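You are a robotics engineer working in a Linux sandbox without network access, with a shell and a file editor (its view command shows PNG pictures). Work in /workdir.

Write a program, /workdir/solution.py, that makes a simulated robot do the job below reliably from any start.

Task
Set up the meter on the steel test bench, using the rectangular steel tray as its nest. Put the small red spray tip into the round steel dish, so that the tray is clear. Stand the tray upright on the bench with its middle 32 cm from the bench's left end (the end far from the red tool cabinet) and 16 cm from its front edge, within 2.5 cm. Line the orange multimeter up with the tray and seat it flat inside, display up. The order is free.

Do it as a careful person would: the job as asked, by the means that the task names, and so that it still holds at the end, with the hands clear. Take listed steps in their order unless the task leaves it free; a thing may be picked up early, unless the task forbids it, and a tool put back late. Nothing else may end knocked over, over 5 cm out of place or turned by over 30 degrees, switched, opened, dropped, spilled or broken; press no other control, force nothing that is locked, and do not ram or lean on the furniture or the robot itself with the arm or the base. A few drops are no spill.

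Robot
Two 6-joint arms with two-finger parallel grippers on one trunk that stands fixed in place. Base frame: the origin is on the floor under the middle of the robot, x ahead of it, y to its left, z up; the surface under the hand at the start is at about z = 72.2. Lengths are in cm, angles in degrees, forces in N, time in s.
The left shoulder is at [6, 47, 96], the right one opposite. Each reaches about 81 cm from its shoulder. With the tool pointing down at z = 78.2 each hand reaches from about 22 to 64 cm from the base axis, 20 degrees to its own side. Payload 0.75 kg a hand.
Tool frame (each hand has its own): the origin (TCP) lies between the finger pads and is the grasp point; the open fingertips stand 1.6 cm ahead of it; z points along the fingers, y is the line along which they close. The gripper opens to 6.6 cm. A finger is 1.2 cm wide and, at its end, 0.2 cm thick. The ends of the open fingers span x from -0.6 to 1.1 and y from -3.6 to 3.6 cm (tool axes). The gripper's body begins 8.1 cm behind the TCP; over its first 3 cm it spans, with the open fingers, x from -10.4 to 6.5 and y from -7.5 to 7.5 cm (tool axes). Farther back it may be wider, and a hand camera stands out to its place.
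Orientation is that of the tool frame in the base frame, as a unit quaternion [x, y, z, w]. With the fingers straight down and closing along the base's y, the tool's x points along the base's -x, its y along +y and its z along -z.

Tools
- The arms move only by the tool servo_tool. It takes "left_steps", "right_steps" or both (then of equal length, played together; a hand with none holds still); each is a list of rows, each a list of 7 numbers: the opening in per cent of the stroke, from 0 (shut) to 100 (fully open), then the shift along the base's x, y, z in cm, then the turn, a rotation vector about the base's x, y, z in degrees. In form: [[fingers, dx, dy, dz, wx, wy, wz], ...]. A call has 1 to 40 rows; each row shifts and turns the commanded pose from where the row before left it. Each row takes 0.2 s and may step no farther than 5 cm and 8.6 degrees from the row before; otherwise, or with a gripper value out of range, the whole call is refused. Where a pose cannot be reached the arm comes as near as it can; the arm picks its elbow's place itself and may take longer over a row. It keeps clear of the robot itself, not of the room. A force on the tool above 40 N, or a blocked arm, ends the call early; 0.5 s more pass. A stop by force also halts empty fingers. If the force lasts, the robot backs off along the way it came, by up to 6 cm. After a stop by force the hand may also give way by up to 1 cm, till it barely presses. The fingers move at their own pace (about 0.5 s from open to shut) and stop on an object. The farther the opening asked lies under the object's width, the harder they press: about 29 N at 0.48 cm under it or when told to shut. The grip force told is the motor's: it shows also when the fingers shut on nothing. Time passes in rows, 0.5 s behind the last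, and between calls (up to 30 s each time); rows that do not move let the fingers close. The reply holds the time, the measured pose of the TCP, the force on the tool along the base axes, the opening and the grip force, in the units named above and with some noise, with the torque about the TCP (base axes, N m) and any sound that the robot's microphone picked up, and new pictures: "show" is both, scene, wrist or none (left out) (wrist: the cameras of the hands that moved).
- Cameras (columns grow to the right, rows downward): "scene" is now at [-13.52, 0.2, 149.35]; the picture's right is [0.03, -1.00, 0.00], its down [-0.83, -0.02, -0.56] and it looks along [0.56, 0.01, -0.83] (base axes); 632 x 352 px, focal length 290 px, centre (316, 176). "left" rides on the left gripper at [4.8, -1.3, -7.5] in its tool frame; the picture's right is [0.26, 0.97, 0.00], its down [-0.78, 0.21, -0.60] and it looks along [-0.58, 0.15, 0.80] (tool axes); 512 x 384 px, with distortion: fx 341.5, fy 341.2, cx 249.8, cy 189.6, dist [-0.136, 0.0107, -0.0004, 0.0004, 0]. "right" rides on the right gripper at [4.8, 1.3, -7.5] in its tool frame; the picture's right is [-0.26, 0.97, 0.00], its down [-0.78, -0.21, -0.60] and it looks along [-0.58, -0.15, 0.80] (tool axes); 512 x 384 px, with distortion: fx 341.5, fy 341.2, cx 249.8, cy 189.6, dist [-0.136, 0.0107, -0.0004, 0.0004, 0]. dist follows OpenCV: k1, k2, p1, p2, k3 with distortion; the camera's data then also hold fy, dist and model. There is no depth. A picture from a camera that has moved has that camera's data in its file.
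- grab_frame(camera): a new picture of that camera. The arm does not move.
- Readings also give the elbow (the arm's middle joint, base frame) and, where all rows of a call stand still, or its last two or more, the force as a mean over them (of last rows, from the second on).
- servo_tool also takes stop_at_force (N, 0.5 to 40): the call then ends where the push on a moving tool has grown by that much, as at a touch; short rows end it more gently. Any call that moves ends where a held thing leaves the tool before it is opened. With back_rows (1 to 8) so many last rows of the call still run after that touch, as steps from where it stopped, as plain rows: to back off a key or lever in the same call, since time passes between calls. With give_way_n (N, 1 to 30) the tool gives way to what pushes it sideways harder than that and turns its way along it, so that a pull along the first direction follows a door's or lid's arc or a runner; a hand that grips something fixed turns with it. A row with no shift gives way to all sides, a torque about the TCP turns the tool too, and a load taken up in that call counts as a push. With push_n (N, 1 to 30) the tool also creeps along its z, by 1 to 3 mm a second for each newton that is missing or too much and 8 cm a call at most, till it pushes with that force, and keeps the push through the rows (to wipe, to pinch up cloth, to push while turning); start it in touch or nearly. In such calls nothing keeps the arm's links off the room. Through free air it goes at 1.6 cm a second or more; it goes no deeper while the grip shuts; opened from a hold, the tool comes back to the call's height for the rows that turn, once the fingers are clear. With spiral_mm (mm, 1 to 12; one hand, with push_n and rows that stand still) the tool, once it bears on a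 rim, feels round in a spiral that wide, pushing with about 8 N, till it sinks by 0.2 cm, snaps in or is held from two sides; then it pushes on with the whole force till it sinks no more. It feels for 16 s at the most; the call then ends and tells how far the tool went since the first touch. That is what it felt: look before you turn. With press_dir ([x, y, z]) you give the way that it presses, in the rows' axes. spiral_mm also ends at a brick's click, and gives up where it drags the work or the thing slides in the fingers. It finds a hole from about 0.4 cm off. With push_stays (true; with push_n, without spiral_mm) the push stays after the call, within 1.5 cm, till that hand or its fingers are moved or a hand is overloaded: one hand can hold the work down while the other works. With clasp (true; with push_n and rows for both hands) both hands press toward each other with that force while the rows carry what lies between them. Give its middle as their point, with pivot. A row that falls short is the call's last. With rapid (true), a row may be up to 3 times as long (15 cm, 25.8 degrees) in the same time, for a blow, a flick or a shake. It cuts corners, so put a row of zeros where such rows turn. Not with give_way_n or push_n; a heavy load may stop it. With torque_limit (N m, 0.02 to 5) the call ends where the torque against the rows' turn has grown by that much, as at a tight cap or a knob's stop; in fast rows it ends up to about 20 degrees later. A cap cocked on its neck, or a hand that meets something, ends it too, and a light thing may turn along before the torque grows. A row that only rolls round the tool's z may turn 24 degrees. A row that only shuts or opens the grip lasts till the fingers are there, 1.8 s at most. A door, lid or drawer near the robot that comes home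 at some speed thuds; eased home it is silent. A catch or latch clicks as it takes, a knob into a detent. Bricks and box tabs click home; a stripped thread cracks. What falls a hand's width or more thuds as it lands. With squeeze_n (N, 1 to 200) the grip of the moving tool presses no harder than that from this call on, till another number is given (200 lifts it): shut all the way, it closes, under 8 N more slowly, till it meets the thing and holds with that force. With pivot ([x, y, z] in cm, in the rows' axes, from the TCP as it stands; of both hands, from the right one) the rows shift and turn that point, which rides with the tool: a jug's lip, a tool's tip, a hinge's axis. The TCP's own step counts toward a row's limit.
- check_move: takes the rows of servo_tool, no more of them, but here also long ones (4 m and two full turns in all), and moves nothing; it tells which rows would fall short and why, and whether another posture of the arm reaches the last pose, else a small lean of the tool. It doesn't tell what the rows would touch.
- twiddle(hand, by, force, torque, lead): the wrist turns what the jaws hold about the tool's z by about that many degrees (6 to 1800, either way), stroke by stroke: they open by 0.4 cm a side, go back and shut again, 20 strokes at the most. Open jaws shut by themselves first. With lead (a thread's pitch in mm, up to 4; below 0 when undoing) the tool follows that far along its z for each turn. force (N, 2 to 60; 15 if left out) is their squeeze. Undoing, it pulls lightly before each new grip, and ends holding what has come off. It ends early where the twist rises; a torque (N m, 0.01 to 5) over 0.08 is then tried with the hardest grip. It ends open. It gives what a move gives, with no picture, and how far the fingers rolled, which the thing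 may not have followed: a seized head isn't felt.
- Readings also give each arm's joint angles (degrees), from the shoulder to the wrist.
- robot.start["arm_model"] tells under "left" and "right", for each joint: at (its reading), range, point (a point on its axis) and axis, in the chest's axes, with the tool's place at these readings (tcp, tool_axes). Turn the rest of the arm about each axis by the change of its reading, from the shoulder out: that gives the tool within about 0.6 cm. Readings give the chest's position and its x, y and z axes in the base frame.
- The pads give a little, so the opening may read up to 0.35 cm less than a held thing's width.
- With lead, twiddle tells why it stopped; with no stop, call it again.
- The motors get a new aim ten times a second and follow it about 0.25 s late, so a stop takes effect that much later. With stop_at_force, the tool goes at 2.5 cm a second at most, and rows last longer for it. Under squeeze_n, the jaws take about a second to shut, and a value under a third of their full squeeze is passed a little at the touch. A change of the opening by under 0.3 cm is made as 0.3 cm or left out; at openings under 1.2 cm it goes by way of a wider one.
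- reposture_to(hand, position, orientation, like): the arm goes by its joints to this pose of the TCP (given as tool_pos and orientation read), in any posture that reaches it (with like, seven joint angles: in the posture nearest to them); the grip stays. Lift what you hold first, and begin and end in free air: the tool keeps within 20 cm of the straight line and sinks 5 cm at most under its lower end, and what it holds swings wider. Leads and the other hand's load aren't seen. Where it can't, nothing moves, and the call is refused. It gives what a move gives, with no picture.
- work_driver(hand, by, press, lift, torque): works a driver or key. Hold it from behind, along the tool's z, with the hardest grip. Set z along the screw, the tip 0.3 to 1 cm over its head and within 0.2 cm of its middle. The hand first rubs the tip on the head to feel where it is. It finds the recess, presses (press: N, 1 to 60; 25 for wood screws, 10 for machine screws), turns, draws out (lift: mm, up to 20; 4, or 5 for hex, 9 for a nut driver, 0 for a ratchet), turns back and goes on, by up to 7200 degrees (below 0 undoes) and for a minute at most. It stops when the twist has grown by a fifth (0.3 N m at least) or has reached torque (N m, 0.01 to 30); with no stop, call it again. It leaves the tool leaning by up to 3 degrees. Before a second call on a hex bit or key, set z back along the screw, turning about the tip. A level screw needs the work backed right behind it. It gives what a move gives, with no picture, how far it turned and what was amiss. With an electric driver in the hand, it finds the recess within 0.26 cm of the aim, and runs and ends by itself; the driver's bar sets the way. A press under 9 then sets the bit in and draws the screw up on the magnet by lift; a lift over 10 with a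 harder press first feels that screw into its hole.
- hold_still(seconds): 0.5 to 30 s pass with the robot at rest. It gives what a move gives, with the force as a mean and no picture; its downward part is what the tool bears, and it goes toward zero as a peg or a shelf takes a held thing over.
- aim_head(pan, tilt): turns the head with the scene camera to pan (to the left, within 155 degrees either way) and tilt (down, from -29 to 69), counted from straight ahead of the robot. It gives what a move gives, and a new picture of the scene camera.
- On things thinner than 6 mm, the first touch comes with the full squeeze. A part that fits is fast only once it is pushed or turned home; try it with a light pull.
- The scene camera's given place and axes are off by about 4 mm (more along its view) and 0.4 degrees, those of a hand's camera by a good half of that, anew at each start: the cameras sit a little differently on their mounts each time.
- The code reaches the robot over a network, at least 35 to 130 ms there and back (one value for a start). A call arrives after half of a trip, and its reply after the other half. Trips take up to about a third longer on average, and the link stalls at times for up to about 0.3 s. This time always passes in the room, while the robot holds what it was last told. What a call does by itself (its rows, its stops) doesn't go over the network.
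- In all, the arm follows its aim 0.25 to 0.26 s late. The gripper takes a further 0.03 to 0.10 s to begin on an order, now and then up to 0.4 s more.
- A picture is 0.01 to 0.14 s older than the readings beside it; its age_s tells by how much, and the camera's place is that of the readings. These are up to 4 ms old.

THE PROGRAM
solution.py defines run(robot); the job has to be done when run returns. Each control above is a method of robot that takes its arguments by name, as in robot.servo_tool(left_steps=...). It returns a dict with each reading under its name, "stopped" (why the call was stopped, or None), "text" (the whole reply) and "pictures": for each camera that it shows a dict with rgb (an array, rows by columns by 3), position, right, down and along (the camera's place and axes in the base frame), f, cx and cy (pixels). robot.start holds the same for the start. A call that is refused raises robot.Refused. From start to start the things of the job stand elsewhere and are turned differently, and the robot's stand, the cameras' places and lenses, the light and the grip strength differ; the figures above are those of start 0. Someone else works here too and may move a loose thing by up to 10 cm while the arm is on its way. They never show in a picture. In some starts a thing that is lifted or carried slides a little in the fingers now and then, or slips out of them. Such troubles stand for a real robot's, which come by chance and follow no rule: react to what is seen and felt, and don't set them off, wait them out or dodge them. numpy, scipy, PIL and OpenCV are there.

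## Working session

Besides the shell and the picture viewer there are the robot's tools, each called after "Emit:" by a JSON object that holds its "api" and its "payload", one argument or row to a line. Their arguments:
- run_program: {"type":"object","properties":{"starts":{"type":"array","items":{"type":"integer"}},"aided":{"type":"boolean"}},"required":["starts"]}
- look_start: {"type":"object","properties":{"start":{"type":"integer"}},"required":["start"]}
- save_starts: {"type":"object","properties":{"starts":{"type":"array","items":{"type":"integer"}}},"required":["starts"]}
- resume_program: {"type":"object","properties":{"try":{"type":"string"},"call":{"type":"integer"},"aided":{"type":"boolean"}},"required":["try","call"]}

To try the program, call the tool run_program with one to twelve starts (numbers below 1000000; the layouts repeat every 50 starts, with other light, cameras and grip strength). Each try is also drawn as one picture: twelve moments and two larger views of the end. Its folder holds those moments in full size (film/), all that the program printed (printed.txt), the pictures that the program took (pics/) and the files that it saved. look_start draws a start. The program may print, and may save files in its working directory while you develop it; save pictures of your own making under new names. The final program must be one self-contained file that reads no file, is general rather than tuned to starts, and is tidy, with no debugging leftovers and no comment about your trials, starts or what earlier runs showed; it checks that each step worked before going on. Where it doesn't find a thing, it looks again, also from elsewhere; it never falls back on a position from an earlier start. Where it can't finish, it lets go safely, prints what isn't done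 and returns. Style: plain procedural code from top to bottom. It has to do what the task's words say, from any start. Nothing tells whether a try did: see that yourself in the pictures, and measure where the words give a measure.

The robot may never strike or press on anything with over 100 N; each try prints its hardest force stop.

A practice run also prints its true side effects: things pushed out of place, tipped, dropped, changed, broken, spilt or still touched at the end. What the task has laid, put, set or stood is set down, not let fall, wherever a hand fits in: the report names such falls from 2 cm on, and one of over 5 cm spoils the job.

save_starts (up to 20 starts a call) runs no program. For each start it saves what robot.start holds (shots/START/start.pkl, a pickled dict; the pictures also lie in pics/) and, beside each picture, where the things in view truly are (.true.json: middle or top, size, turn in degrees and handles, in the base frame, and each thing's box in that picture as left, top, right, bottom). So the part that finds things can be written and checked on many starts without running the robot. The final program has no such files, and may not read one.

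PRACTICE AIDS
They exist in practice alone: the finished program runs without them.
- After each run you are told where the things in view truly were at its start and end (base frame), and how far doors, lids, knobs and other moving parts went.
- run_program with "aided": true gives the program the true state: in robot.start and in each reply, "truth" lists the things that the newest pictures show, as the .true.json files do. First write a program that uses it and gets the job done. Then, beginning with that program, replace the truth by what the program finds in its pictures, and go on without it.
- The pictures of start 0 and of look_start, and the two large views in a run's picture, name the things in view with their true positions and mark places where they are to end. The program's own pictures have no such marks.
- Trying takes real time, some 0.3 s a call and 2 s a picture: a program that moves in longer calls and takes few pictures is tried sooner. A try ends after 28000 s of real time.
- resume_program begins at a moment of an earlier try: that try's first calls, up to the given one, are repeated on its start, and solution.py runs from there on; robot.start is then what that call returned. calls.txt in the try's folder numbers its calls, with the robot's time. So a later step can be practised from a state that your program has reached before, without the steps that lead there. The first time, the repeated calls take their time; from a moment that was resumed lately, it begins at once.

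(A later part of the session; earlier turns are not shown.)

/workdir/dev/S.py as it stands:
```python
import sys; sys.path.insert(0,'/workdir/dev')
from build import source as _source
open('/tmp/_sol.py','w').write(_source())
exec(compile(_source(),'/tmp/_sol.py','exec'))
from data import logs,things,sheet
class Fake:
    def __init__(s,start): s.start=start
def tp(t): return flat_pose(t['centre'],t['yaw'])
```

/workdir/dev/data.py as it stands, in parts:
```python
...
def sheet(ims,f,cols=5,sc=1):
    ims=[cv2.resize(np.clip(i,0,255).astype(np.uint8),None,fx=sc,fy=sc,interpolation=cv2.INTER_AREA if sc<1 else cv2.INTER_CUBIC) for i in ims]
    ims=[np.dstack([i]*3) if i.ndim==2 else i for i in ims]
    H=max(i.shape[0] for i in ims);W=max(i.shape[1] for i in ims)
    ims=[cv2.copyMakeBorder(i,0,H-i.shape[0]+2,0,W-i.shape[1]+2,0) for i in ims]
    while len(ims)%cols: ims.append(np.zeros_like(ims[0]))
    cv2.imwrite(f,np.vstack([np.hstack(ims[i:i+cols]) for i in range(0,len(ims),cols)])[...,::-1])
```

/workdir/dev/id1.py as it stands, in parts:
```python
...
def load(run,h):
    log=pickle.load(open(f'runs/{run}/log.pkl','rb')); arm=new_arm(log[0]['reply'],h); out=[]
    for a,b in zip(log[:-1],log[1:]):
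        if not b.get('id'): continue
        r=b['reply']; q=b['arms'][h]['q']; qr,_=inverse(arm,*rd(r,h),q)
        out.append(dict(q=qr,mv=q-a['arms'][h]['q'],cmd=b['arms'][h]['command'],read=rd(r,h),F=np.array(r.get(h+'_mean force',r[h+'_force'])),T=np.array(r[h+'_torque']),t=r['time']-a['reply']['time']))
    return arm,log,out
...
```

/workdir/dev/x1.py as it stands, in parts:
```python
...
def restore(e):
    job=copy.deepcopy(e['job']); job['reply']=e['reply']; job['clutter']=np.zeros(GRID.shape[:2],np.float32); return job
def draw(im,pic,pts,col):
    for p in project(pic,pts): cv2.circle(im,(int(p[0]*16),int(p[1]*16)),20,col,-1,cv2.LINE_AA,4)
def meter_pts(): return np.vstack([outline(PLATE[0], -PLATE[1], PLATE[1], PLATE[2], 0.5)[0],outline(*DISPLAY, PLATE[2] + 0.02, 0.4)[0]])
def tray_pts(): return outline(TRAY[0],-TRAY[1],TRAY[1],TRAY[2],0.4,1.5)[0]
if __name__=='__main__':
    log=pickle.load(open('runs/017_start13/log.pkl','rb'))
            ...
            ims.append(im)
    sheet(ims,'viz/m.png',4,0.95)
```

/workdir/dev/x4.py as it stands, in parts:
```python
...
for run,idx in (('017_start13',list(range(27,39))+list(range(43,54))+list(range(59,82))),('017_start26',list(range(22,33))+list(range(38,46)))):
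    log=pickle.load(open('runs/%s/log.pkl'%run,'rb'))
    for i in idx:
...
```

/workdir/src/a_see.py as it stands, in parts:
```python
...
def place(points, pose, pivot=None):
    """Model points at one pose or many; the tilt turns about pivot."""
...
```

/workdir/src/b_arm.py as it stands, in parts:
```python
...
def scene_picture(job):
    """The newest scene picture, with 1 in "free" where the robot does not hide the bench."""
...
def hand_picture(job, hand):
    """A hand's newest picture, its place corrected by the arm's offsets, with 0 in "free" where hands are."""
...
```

```bash
cd /workdir; ls runs/019_start13; awk '/carry_meter/{n++} n>=1' runs/019_start13/dev.txt | cut -c1-200 | head -90; echo ......; head -42 runs/019_start26/dev.txt | cut -c1-200
```

```text
calls.txt
dev.txt
film
film.png
log.pkl
pics
printed.txt
solution.py
   carry_meter [0.08] {'left': np.float64(-95.9532107637719), 'right': np.float64(89.0467892362281)}
   #26 l [-0.24 -0.33  0.23] [ 2. 62.  5.] F29 r [-0.33  0.33  0.18] [-0. 64.  6.] F18
   observe left meter [-0.   -0.35  0.01 -0.55  0.12  0.24] view 1.00 found 0.98 chi 1.0 [0.11 0.15 0.41 0.52 0.94 0.63]
   observe right meter [ 0.16 -0.78 -0.08 -3.74 -0.42  1.51] view 1.00 found 1.00 chi 1.8 [0.26 0.23 0.38 0.48 0.94 1.11]
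   #27 l [-0.17  0.12 -0.29] [ 79.  35. -14.] F6 r [-0.27  0.01  0.23] [ 94.  45. -51.] F5
   observe left meter [-0.26  0.06 -0.15 -0.17 -0.54  0.12] view 0.45 found 0.97 chi 1.0 [0.13 0.07 0.25 0.64 0.9  0.97]
   observe right meter [-0.1  -0.46 -0.31 -0.19 -0.26 -0.09] view 0.65 found 0.89 chi 0.8 [0.1  0.07 0.16 0.55 0.5  0.81]
   #28 l [-0.03 -0.01  0.02] [ 87.  34. -22.] F16 r [ 0.   -0.01 -0.01] [105.  45. -64.] F11
   observe left meter [-0.04  0.02  0.02  0.02 -0.24 -0.14] view 0.48 found 0.97 chi 0.3 [0.03 0.09 0.17 0.56 0.71 0.64]
   observe right meter [ 0.   -0.02  0.    0.01  0.07 -0.05] view 0.63 found 0.91 chi 0.0 [0.03 0.07 0.12 0.48 0.39 0.57]
   #29 l [-0.28  0.01 -0.1 ] [ 87.  32. -22.] F18 r [-0.04 -0.01  0.01] [108.  45. -66.] F11
   #30 l [ 0.15  0.15 -0.43] [ 87.  32. -21.] F32 r [-0.07  0.12 -0.17] [109.  45. -66.] F25
   hold [  -0.03   -0.17    3.39 -178.88    0.     -0.  ] width 9.87 [ 31.42 -12.08  72.2   78.23  -0.     0.  ] tip(57.1 4.6 75.0 -50 0) tray(38.3 10.4 73.9 -91 0) meter(30.9 -12.5 75.0 79 0)
   #31 l [ 0.16  0.15 -0.23] [ 85.  32. -19.] F20 r [-0.25  0.13  0.25] [108.  44. -64.] F22
   carry [ 0.05 -0.15 -0.01  2.19 -0.    0.  ] width 9.83 tip(57.1 4.6 75.0 -50 0) tray(38.3 10.4 73.9 -91 0) meter(31.0 -12.7 75.6 81 1)
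   #32 l [-0.39  0.01 -0.43] [ 88.  31. -21.] F20 r [ 0.04  0.   -0.22] [105.  45. -62.] F22
   carry [ 0.15 -0.    0.32 -2.57 -0.    0.  ] width 9.78 tip(57.1 4.6 75.0 -50 0) tray(38.3 10.4 73.9 -91 0) meter(31.1 -12.5 75.9 87 1)
   #33 l [ 0.01  0.   -0.37] [ 81.  32. -13.] F14 r [ 0.28 -0.01  0.09] [ 98.  43. -52.] F21
   carry [-0.15 -0.02  0.14 -1.67 -0.    0.  ] width 9.78 tip(57.1 4.6 75.0 -50 0) tray(38.3 10.4 73.9 -91 0) meter(30.8 -12.6 79.4 88 2)
   see_meter [ 31.37 -12.28  76.66  88.25   0.94  -1.46] 0.5692307692307692 0.8648648648648649 [0.07 0.11 0.08 0.45 0.47 0.59]
   see_meter [ 31.26 -12.25  76.66  88.01   1.24  -1.25] 0.5384615384615384 0.7857142857142857 [0.09 0.11 0.09 0.46 0.58 0.74]
   hold [  -0.07   -0.01    3.36 -179.59   -0.      0.  ] width 9.78 [ 31.31 -12.26  76.67  88.08   1.13  -1.3 ] tip(57.1 4.6 75.0 -50 0) tray(38.3 10.4 73.9 -91 0) meter(30.8 -12.6 79.4 88 2)
   #34 l [-0.38 -0.19  0.03] [ 85.  34. -20.] F17 r [ 0.09 -0.19 -0.15] [100.  40. -49.] F26
   carry [ 0.12  0.19  0.06 -2.63  1.13 -1.3 ] width 9.78 tip(57.1 4.6 75.0 -50 0) tray(38.3 10.4 73.9 -91 0) meter(31.9 -9.1 79.4 86 3)
   #35 l [-0.37 -0.13  0.01] [ 87.  36. -25.] F17 r [ 0.06 -0.09 -0.13] [ 99.  39. -44.] F26
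   carry [ 0.13  0.11  0.06 -2.47  1.13 -1.3 ] width 9.82 tip(57.1 4.6 75.0 -50 0) tray(38.3 10.4 73.9 -91 0) meter(32.8 -5.9 79.4 86 3)
   #36 l [-0.33 -0.09 -0.08] [ 88.  38. -29.] F16 r [ 0.04 -0.13 -0.05] [ 97.  36. -39.] F27
   carry [ 0.12  0.11  0.06 -2.07  1.13 -1.3 ] width 9.76 tip(57.1 4.6 75.0 -50 0) tray(38.3 10.4 73.9 -91 0) meter(33.7 -2.6 79.4 86 2)
   #37 l [-0.22 -0.17 -0.03] [ 86.  41. -33.] F15 r [ 0.18 -0.19 -0.05] [ 95.  34. -33.] F26
   carry [ 0.01  0.19  0.04 -2.39  1.13 -1.3 ] width 9.76 tip(57.1 4.6 75.0 -50 0) tray(38.3 10.4 73.9 -91 0) meter(34.5 0.8 79.4 86 2)
   #38 l [-0.28 -0.16  0.12] [ 85.  44. -36.] F17 r [ 0.2  -0.18 -0.13] [ 90.  32. -26.] F29
   carry [ 0.02  0.18  0.   -2.7   1.13 -1.3 ] width 9.76 tip(57.1 4.6 75.0 -50 0) tray(38.3 10.4 73.9 -91 0) meter(35.5 4.1 79.3 85 3)
   #39 l [-0.22 -0.19 -0.05] [ 83.  47. -38.] F17 r [ 0.29 -0.22 -0.13] [ 85.  31. -18.] F29
   carry [-0.04  0.21  0.09 -2.95  1.13 -1.3 ] width 9.75 tip(57.1 4.6 75.0 -50 0) tray(38.3 10.4 73.9 -91 0) meter(36.3 7.4 79.3 85 3)
   #40 l [-0.09 -0.26  0.05] [ 81.  49. -41.] F18 r [ 0.33 -0.24 -0.09] [78. 31. -8.] F30
   carry [-0.14  0.27  0.02 -2.5   1.13 -1.3 ] width 9.77 tip(57.1 4.6 75.0 -50 0) tray(38.3 10.4 73.9 -91 0) meter(37.1 10.7 79.2 85 3)
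   see_meter [37.41 10.9  76.42 85.53 -1.8  -2.44] 0.5538461538461539 0.9444444444444444 [0.07 0.11 0.08 0.37 0.51 0.54]
   see_meter [37.49 10.93 76.58 85.41 -1.54 -2.26] 0.5384615384615384 0.9571428571428572 [0.07 0.09 0.08 0.4  0.4  0.55]
   hold [  -0.11    0.11    3.38 -178.49    0.      0.  ] width 9.77 [37.44 10.93 76.51 85.44 -1.61 -2.31] tip(57.1 4.6 75.0 -50 0) tray(38.3 10.4 73.9 -91 0) meter(37.1 10.7 79.2 85 3)
   observe left tray [ 0.57 -0.05  0.28  0.61 -0.   -0.68] view 0.12 found 0.95 chi 8.6 [1.23 0.49 1.12 1.27 3.36 3.6 ]
   observe right tray [ 0.47 -0.13  0.2   0.13 -0.11 -0.47] view 0.09 found 1.00 chi 3.1 [1.5  0.48 1.28 0.99 3.52 3.78]
   see_meter [37.12 10.93 76.25 85.36 -1.72 -2.08] 0.5538461538461539 0.9444444444444444 [0.06 0.11 0.08 0.37 0.51 0.54]
   see_meter [36.92 11.04 76.49 85.68 -1.52 -1.83] 0.5384615384615384 0.9571428571428572 [0.07 0.09 0.08 0.4  0.4  0.54]
   hold [  -0.07    0.13    3.39 -179.96    0.      0.  ] width 9.70 [37.02 11.03 76.38 85.42 -1.48 -1.93] tip(57.1 4.6 75.0 -50 0) tray(38.3 10.4 73.9 -91 0) meter(37.1 10.7 79.2 85 3)
   line_up 0.27 0.92 [-0.92  0.28  4.18 -4.01 -1.48 -1.93]
   #41 l [-0.07 -0.1   0.03] [ 80.  50. -40.] F20 r [-0.01 -0.16 -0.16] [76. 31. -7.] F29
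   carry [ 0.03  0.15  0.06 -0.32 -1.48 -1.93] width 9.63 tip(57.1 4.6 75.0 -50 0) tray(38.3 10.4 73.9 -91 0) meter(38.1 10.6 79.4 89 3)
   see_meter [38.1  10.81 76.43 88.99 -1.18 -3.  ] 0.5692307692307692 0.9324324324324325 [0.06 0.11 0.08 0.38 0.49 0.52]
   see_meter [37.91 10.93 76.68 89.3  -0.96 -2.74] 0.5153846153846153 0.9552238805970149 [0.08 0.1  0.08 0.42 0.45 0.59]
   hold [  -0.11    0.11    3.4  -179.88    0.      0.  ] width 9.63 [38.   10.91 76.56 89.03 -0.92 -2.86] tip(57.1 4.6 75.0 -50 0) tray(38.3 10.4 73.9 -91 0) meter(38.1 10.6 79.4 89 3)
   observe left tray [ 0.06  0.01  0.03  0.04  0.02 -0.09] view 0.10 found 1.00 chi 0.2 [1.18 0.53 1.11 1.3  3.69 3.7 ]
   observe right tray [ 0.07  0.01  0.03 -0.12 -0.03 -0.06] view 0.07 found 0.90 chi 0.2 [1.28 0.52 1.2  1.8  3.58 3.72]
   see_meter [38.06 10.8  76.41 88.97 -1.17 -2.96] 0.5692307692307692 0.9324324324324325 [0.06 0.11 0.08 0.38 0.49 0.52]
   see_meter [37.87 10.93 76.66 89.33 -0.97 -2.71] 0.5153846153846153 0.9552238805970149 [0.08 0.1  0.09 0.42 0.45 0.59]
   hold [  -0.1     0.12    3.4  -179.9     0.      0.  ] width 9.63 [37.97 10.91 76.54 89.04 -0.92 -2.82] tip(57.1 4.6 75.0 -50 0) tray(38.3 10.4 73.9 -91 0) meter(38.1 10.6 79.4 89 3)
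   line_up 0.16 -0.01 [ 0.01  0.16  4.34 -0.39 -0.92 -2.82]
   #42 l [-0.32 -0.16  0.21] [ 83.  49. -44.] F23 r [-0.24 -0.1  -0.34] [ 80.  30. -12.] F14
   carry [ 0.27  0.16  0.06 -0.29 -0.92 -2.82] width 9.67 tip(57.1 4.6 75.0 -50 0) tray(38.3 10.4 73.9 -91 0) meter(38.4 10.6 77.6 89 5)
   see_meter [38.34 10.65 74.56 89.03 -3.38 -3.18] 0.5615384615384615 0.8767123287671232 [0.08 0.15 0.1  0.42 0.7  0.62]
   see_meter [38.16 10.82 74.78 89.4  -3.22 -2.9 ] 0.5153846153846153 0.9552238805970149 [0.08 0.1  0.09 0.42 0.43 0.57]
   hold [  -0.12    0.24    3.37 -179.86    0.      0.  ] width 9.67 [38.25 10.79 74.69 89.09 -3.09 -2.99] tip(57.1 4.6 75.0 -50 0) tray(38.3 10.4 73.9 -91 0) meter(38.4 10.6 77.6 89 5)
   lower_in tilt [-2.18 -0.16]
   #43 l [ 0.07  0.   -0.03] [ 85.  49. -48.] F28 r [ 0.26 -0.03 -0.  ] [ 83.  30. -15.] F31
   carry [-0.19  0.02  0.02 -1.15 -3.09 -2.99] width 9.64 tip(57.1 4.6 75.0 -50 0) tray(38.3 10.4 73.9 -91 0) meter(37.9 10.6 75.4 88 0)
   see_meter [37.66 11.29 72.72 88.43  1.82 -0.36] 0.5615384615384615 0.7671232876712328 [0.08 0.2  0.13 0.44 0.93 0.61]
   see_meter [37.52 10.68 72.81 87.91 -1.21 -0.01] 0.5230769230769231 0.9117647058823529 [0.09 0.12 0.1  0.45 0.49 0.68]
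   hold [  -0.02    0.08    3.25 -179.66    0.      0.  ] width 9.64 [37.67 10.93 72.64 88.07 -0.07 -0.63] tip(57.1 4.6 75.0 -50 0) tray(38.3 10.4 73.9 -91 0) meter(37.9 10.6 75.4 88 0)
   #44 l [-0.01  0.01  0.15] [ 85.  50. -48.] F17 r [0.08 0.07 0.12] [ 85.  31. -17.] F20
   #45 l [-0.   -0.1   0.08] [ 76.  54. -39.] F15 r [-0.04  0.14  0.22] [ 78.  33. -10.] F19
== done True
   #46 l [-0.12  0.06  0.08] [ 3. 89.  7.] F8 r [0.05 0.09 0.13] [ 1. 92. 20.] F7
   meter [38.44 11.   72.2  88.35 -0.    0.  ] 1.0 0.9307692307692308
   tray [66.37 -8.64 72.2  88.13  0.    0.  ] 0.26911156903164607
   dish [57.21  4.46] 0.49008477
   tip [58.5  5. ] 3.3158808
== t 102.8 [] goal [37.5, 10.6, 72.2, 89.8, 0.0, 0.0] meter [38.4, 11.0, 72.2, 88.3, -0.0, 0.0] tray [66.4, -8.6, 72.2, 88.1, 0.0, 0.0] dish [57.2, 4.5, 72.2, 1.1, -0.0, 0.0] tip [58.3, 5.2] tip(57.1 
   push left [0.  0.  0.  7.5] 0.0 [38.23  3.51 72.2  88.35  0.    0.  ]
   #48 l [-0.19 -0.07  0.15] [ 3. 67.  4.] F13
   observe left meter [-0.42 -0.27  0.18 -0.11  0.54 -0.13] view 1.00 found 0.88 chi 0.9 [0.42 0.4  0.42 0.59 1.67 1.61]
   #49 l [-0.12 -0.05 -0.03] [  3.  53. -50.] F7
   observe left meter [0. 0. 0. 0. 0. 0.] view 0.00 found 0.00 chi 0.0 [1.89 1.84 1.34 5.36 4.14 4.28]
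== done False
   #50 l [-0.   -0.09  0.16] [ 3. 89.  7.] F9
   meter [ 38.44  11.    72.2  448.24  -0.     0.  ] 1.0 0.9230769230769231
   tray [66.29 -8.7  72.2  87.67 -0.   -0.  ] 0.26017536285104925
   dish [57.34  4.4 ] 0.49648932
   tip [58.5  5. ] 3.2464557
== t 117.8 [] goal [37.5, 10.6, 72.2, 89.8, 0.0, 0.0] meter [38.4, 11.0, 72.2, 448.2, -0.0, 0.0] tray [66.4, -8.6, 72.2, 88.1, 0.0, 0.0] dish [57.3, 4.4, 72.2, -3.5, -0.0, 0.0] tip [58.3, 5.2] tip(57.
   push left [0.  0.  0.  7.5] 0.0 [ 38.21   3.5   72.2  448.24   0.     0.  ]
   #52 l [ 0.16 -0.15  0.08] [ 3. 67.  4.] F14
......
   #1 l [0.05 0.09 0.05] [-0. 88.  8.] F13 r [ 0.12 -0.21 -0.01] [ 0. 92. 18.] F13
   meter [ 33.17 -17.62  72.2    3.65   0.     0.  ] 1.0 1.0
   tray [36.64 13.48 72.2  91.6  -0.    0.  ] 0.5885556681416394
   dish [56.77 -8.48] 0.57827884
   tip [37.  13.5] 5.27152
== t 4.4 [] goal [36.8, 5.2, 72.2, 90.0, 0.0, 0.0] meter [33.2, -17.6, 72.2, 3.6, 0.0, 0.0] tray [36.6, 13.5, 72.2, 91.6, -0.0, 0.0] dish [56.8, -8.5, 72.2, 0.5, -0.0, -0.0] tip [36.7, 13.6] tip(37.0 
   push right [180.    5.8 -20.    7.5] 0.07957773006191207 [ 40.06 -15.79  72.2   66.14   0.     0.  ]
   #3 r [0.14 0.02 0.26] [-0. 63.  5.] F13
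   observe right meter [ 0.49 -1.27 -0.09 -1.47  0.11  2.51] view 0.97 found 0.98 chi 2.9 [0.2  0.34 0.33 0.63 1.24 0.88]
   #4 r [-0.21 -0.02  0.07] [ 2. 41. 44.] F8
   observe right meter [0. 0. 0. 0. 0. 0.] view 0.01 found 0.00 chi 0.0 [2.15 2.31 1.66 5.69 5.3  5.07]
== done False
   #5 r [ 0.13 -0.42 -0.12] [ 1. 94. 18.] F9
   meter [ 37.85 -11.86  72.2    3.03   0.     0.  ] 1.0 1.0
   tray [36.54 13.52 72.2  90.7   0.   -0.  ] 0.596663051516407
   dish [56.81 -8.43] 0.58112186
   tip [37.  13.5] 5.283177
== t 18.1 [] goal [36.8, 5.2, 72.2, 90.0, 0.0, 0.0] meter [37.9, -11.9, 72.2, 3.0, 0.0, 0.0] tray [36.6, 13.5, 72.2, 91.6, -0.0, 0.0] dish [56.8, -8.4, 72.2, 1.3, 0.0, 0.0] tip [36.8, 13.6] tip(37.0 1
   push right [  0.    5.8 -20.    7.5] 0.20088778334911012 [ 30.94 -13.62  72.2   65.52   0.     0.  ]
   #7 r [ 0.02 -0.01  0.09] [ 1. 67.  3.] F11
   observe right meter [ 0.25 -0.18  0.05  0.7   0.45  0.46] view 0.99 found 0.98 chi 0.7 [0.21 0.31 0.34 0.6  1.17 0.9 ]
   #8 r [-0.19 -0.07 -0.01] [ 22.  59. -73.] F8
   observe right meter [ 0.12  0.01  0.68 -0.12 -0.15  0.45] view 0.09 found 1.00 chi 1.7 [0.46 2.77 0.65 2.35 4.81 5.28]
== done False
   #9 r [ 0.01 -0.16  0.07] [ 2. 93. 16.] F7
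   meter [ 37.85 -11.87  72.2    3.03   0.     0.  ] 1.0 1.0
   tray [36.55 13.49 72.2  90.99 -0.    0.  ] 0.6176168640238868
   dish [56.86 -8.57] 0.5933928
   tip [37.  13.5] 5.333092
== t 34.9 [] goal [36.8, 5.2, 72.2, 90.0, 0.0, 0.0] meter [37.9, -11.9, 72.2, 3.0, 0.0, 0.0] tray [36.6, 13.5, 72.2, 91.6, -0.0, 0.0] dish [56.9, -8.6, 72.2, 0.7, -0.0, 0.0] tip [36.8, 13.6] tip(37.0 
   push right [  0.    5.8 -20.    7.5] 0.20082301603668382 [ 30.94 -13.63  72.2   65.53   0.     0.  ]
   #11 r [0.1  0.16 0.14] [ 2. 67.  3.] F14
   observe right meter [ 0.15 -0.11  0.04  0.42  0.29  0.42] view 0.99 found 0.94 chi 0.3 [0.21 0.31 0.35 0.6  1.18 0.89]
   #12 r [-0.03 -0.01 -0.22] [ 23.  59. -74.] F8
   observe right meter [ 0.08  0.01  0.65 -0.08 -0.12  0.42] view 0.10 found 1.00 chi 1.6 [0.45 2.69 0.61 2.25 4.66 5.1 ]
== done False
   #13 r [ 0.07  0.04 -0.03] [ 2. 93. 16.] F6
   meter [ 37.85 -11.86  72.2    2.99   0.     0.  ] 1.0 1.0
   tray [36.56 13.49 72.2  90.6  -0.   -0.  ] 0.5885714458111662
   dish [56.8 -8.5] 0.587116
   tip [37.  13.5] 5.296327
== t 51.3 [] goal [36.8, 5.2, 72.2, 90.0, 0.0, 0.0] meter [37.8, -11.9, 72.2, 3.0, 0.0, 0.0] tray [36.6, 13.5, 72.2, 91.6, -0.0, 0.0] dish [56.8, -8.5, 72.2, 1.5, 0.0, -0.0] tip [36.7, 13.6] tip(37.0 
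```

```bash
cd /workdir; head -36 runs/019_start13/dev.txt | cut -c1-250; cat > dev/x7.py <<'E'
from x1 import *
def overlay(run,i,hand):
    log=pickle.load(open('runs/%s/log.pkl'%run,'rb')); job=restore(log[i])
    pic=scene_picture(job) if hand=='scene' else hand_picture(job,hand); im=(pic['rgb']*(0.55+0.45*pic['free'][...,None])).astype(np.uint8).copy()
    if hand=='scene': im=pic['rgb'].copy()
    if job['meter'] is not None: draw(im,pic,place(meter_pts(),job['meter']),(0,255,255))
    if job['tray'] is not None: draw(im,pic,place(tray_pts(),job['tray']),(0,255,0))
    if hand=='scene': im=cv2.resize(pic['rgb'][80:224,190:382],None,fx=512/192,fy=512/192,interpolation=cv2.INTER_CUBIC)
    cv2.putText(im,'%s #%d %s'%(run,i,hand),(3,14),0,0.5,(255,255,0),1)
    return im
if __name__=='__main__':
    ims=[]
    for a in sys.argv[1:]:
        if '_' in a: run=a
        else: ims.append(overlay(run,int(a[:-1]),{'l':'left','r':'right','s':'scene'}[a[-1]]))
    sheet(ims,'viz/m.png',min(3,len(ims)),1)
E
python3 dev/x7.py 019_start26 4r 8r 019_start13 47s 48l 49l 43l
```

```text
   #1 l [-0.02 -0.05  0.16] [-0. 88.  7.] F13 r [0.24 0.26 0.09] [ 0. 92. 17.] F12
   meter [ 31.45 -11.91  72.2   78.6   -0.     0.  ] 0.9461538461538461 1.0
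   tray [40.19 22.22 72.2  91.22 -0.    0.  ] 0.6334848864046426
   dish [57.21  5.01] 0.55199766
   tip [40.5 22.5] 3.7901037
== t 4.2 [] goal [37.5, 10.6, 72.2, 89.8, 0.0, 0.0] meter [31.5, -11.9, 72.2, 78.6, -0.0, 0.0] tray [40.2, 22.2, 72.2, 91.2, -0.0, 0.0] dish [57.2, 5.0, 72.2, 1.8, 0.0, 0.0] tip [40.3, 22.3] tip(40.2 22.0 74.0 -90 0) tray(40.2 22.0 73.9 -90 0) meter(
   plan_tray left (0, 0, -90, 0) 0.0
   #3 l [-0.16  0.15  0.22] [-0. 61.  5.] F10
   observe left tray [ 0.03  0.5   0.02  1.44 -2.48  1.68] view 0.80 found 1.00 chi 3.0 [0.11 0.22 0.22 0.29 0.77 0.5 ]
   #4 l [-0.18 -0.03  0.  ] [ 3. 45. 28.] F7
   observe left tray [-0.01 -0.16 -0.04 -0.09 -0.09  0.14] view 0.28 found 1.00 chi 0.3 [1.24 0.19 1.15 0.47 1.59 4.1 ]
   #5 l [0.14 0.01 0.05] [ 3. 38. 28.] F6
   #7 l [ 0.11 -0.24  0.26] [ 3. 45. 43.] F16
   #8 l [-0.02 -0.08 -0.08] [ 3. 45. 43.] F15
   tray width 0.24
   #10 l [-0.05  0.02  0.11] [ 3. 53. 43.] F9
== done True
   #11 l [ 0.33 -0.01  0.18] [ 3. 88.  7.] F10
   meter [ 31.46 -11.91  72.2   78.55  -0.     0.  ] 0.9461538461538461 1.0
   tray [37.47 10.55 72.2  88.11  0.   -0.  ] 0.5351347583643736
   dish [57.23  5.06] 0.55239564
   tip [37.5 10.5] 3.2268748
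== t 27.5 [] goal [37.5, 10.6, 72.2, 89.8, 0.0, 0.0] meter [31.5, -11.9, 72.2, 78.6, -0.0, 0.0] tray [37.5, 10.6, 72.2, 88.1, 0.0, -0.0] dish [57.2, 5.1, 72.2, 2.3, -0.0, -0.0] tip [37.6, 10.7] tip(37.4 10.4 74.0 -91 0) tray(37.4 10.5 73.9 -91 0) met
   plan_tip (np.float64(0.9725645331498429), 'left', 5.4, (array([37.59, 10.74, 72.6 ]), np.float64(-93.93832347349257), 27)) (np.float64(0.5755522369932918), (array([57.23,  5.06, 74.  ]), np.float64(-54.30534432064781), 36))
   #13 l [0.07 0.06 0.06] [ 3. 63.  4.] F14
   observe left tray [ 0.25  0.41 -0.03  1.67 -0.49 -0.02] view 0.75 found 1.00 chi 1.4 [0.11 0.2  0.27 0.31 0.81 0.51]
   tip [37.5 10.5] 5.378741
   #14 l [-0.32  0.3  -0.25] [ 44.  36. -89.] F7
   tip [37.5 10. ] 5.672612
   #15 l [-0.13  0.03 -0.11] [ 47.  33. -91.] F15
   tip [37.5 10.5] 5.9130764
   #16 l [-0.07 -0.01 -0.1 ] [ 50.  30. -93.] F15
   tip width 2.64
   #18 l [ 0.13 -0.08  0.2 ] [ 44.  34. -86.] F13
   tip width 2.64
   #19 l [-0.01  0.13 -0.02] [ 40.  14. -47.] F16
```

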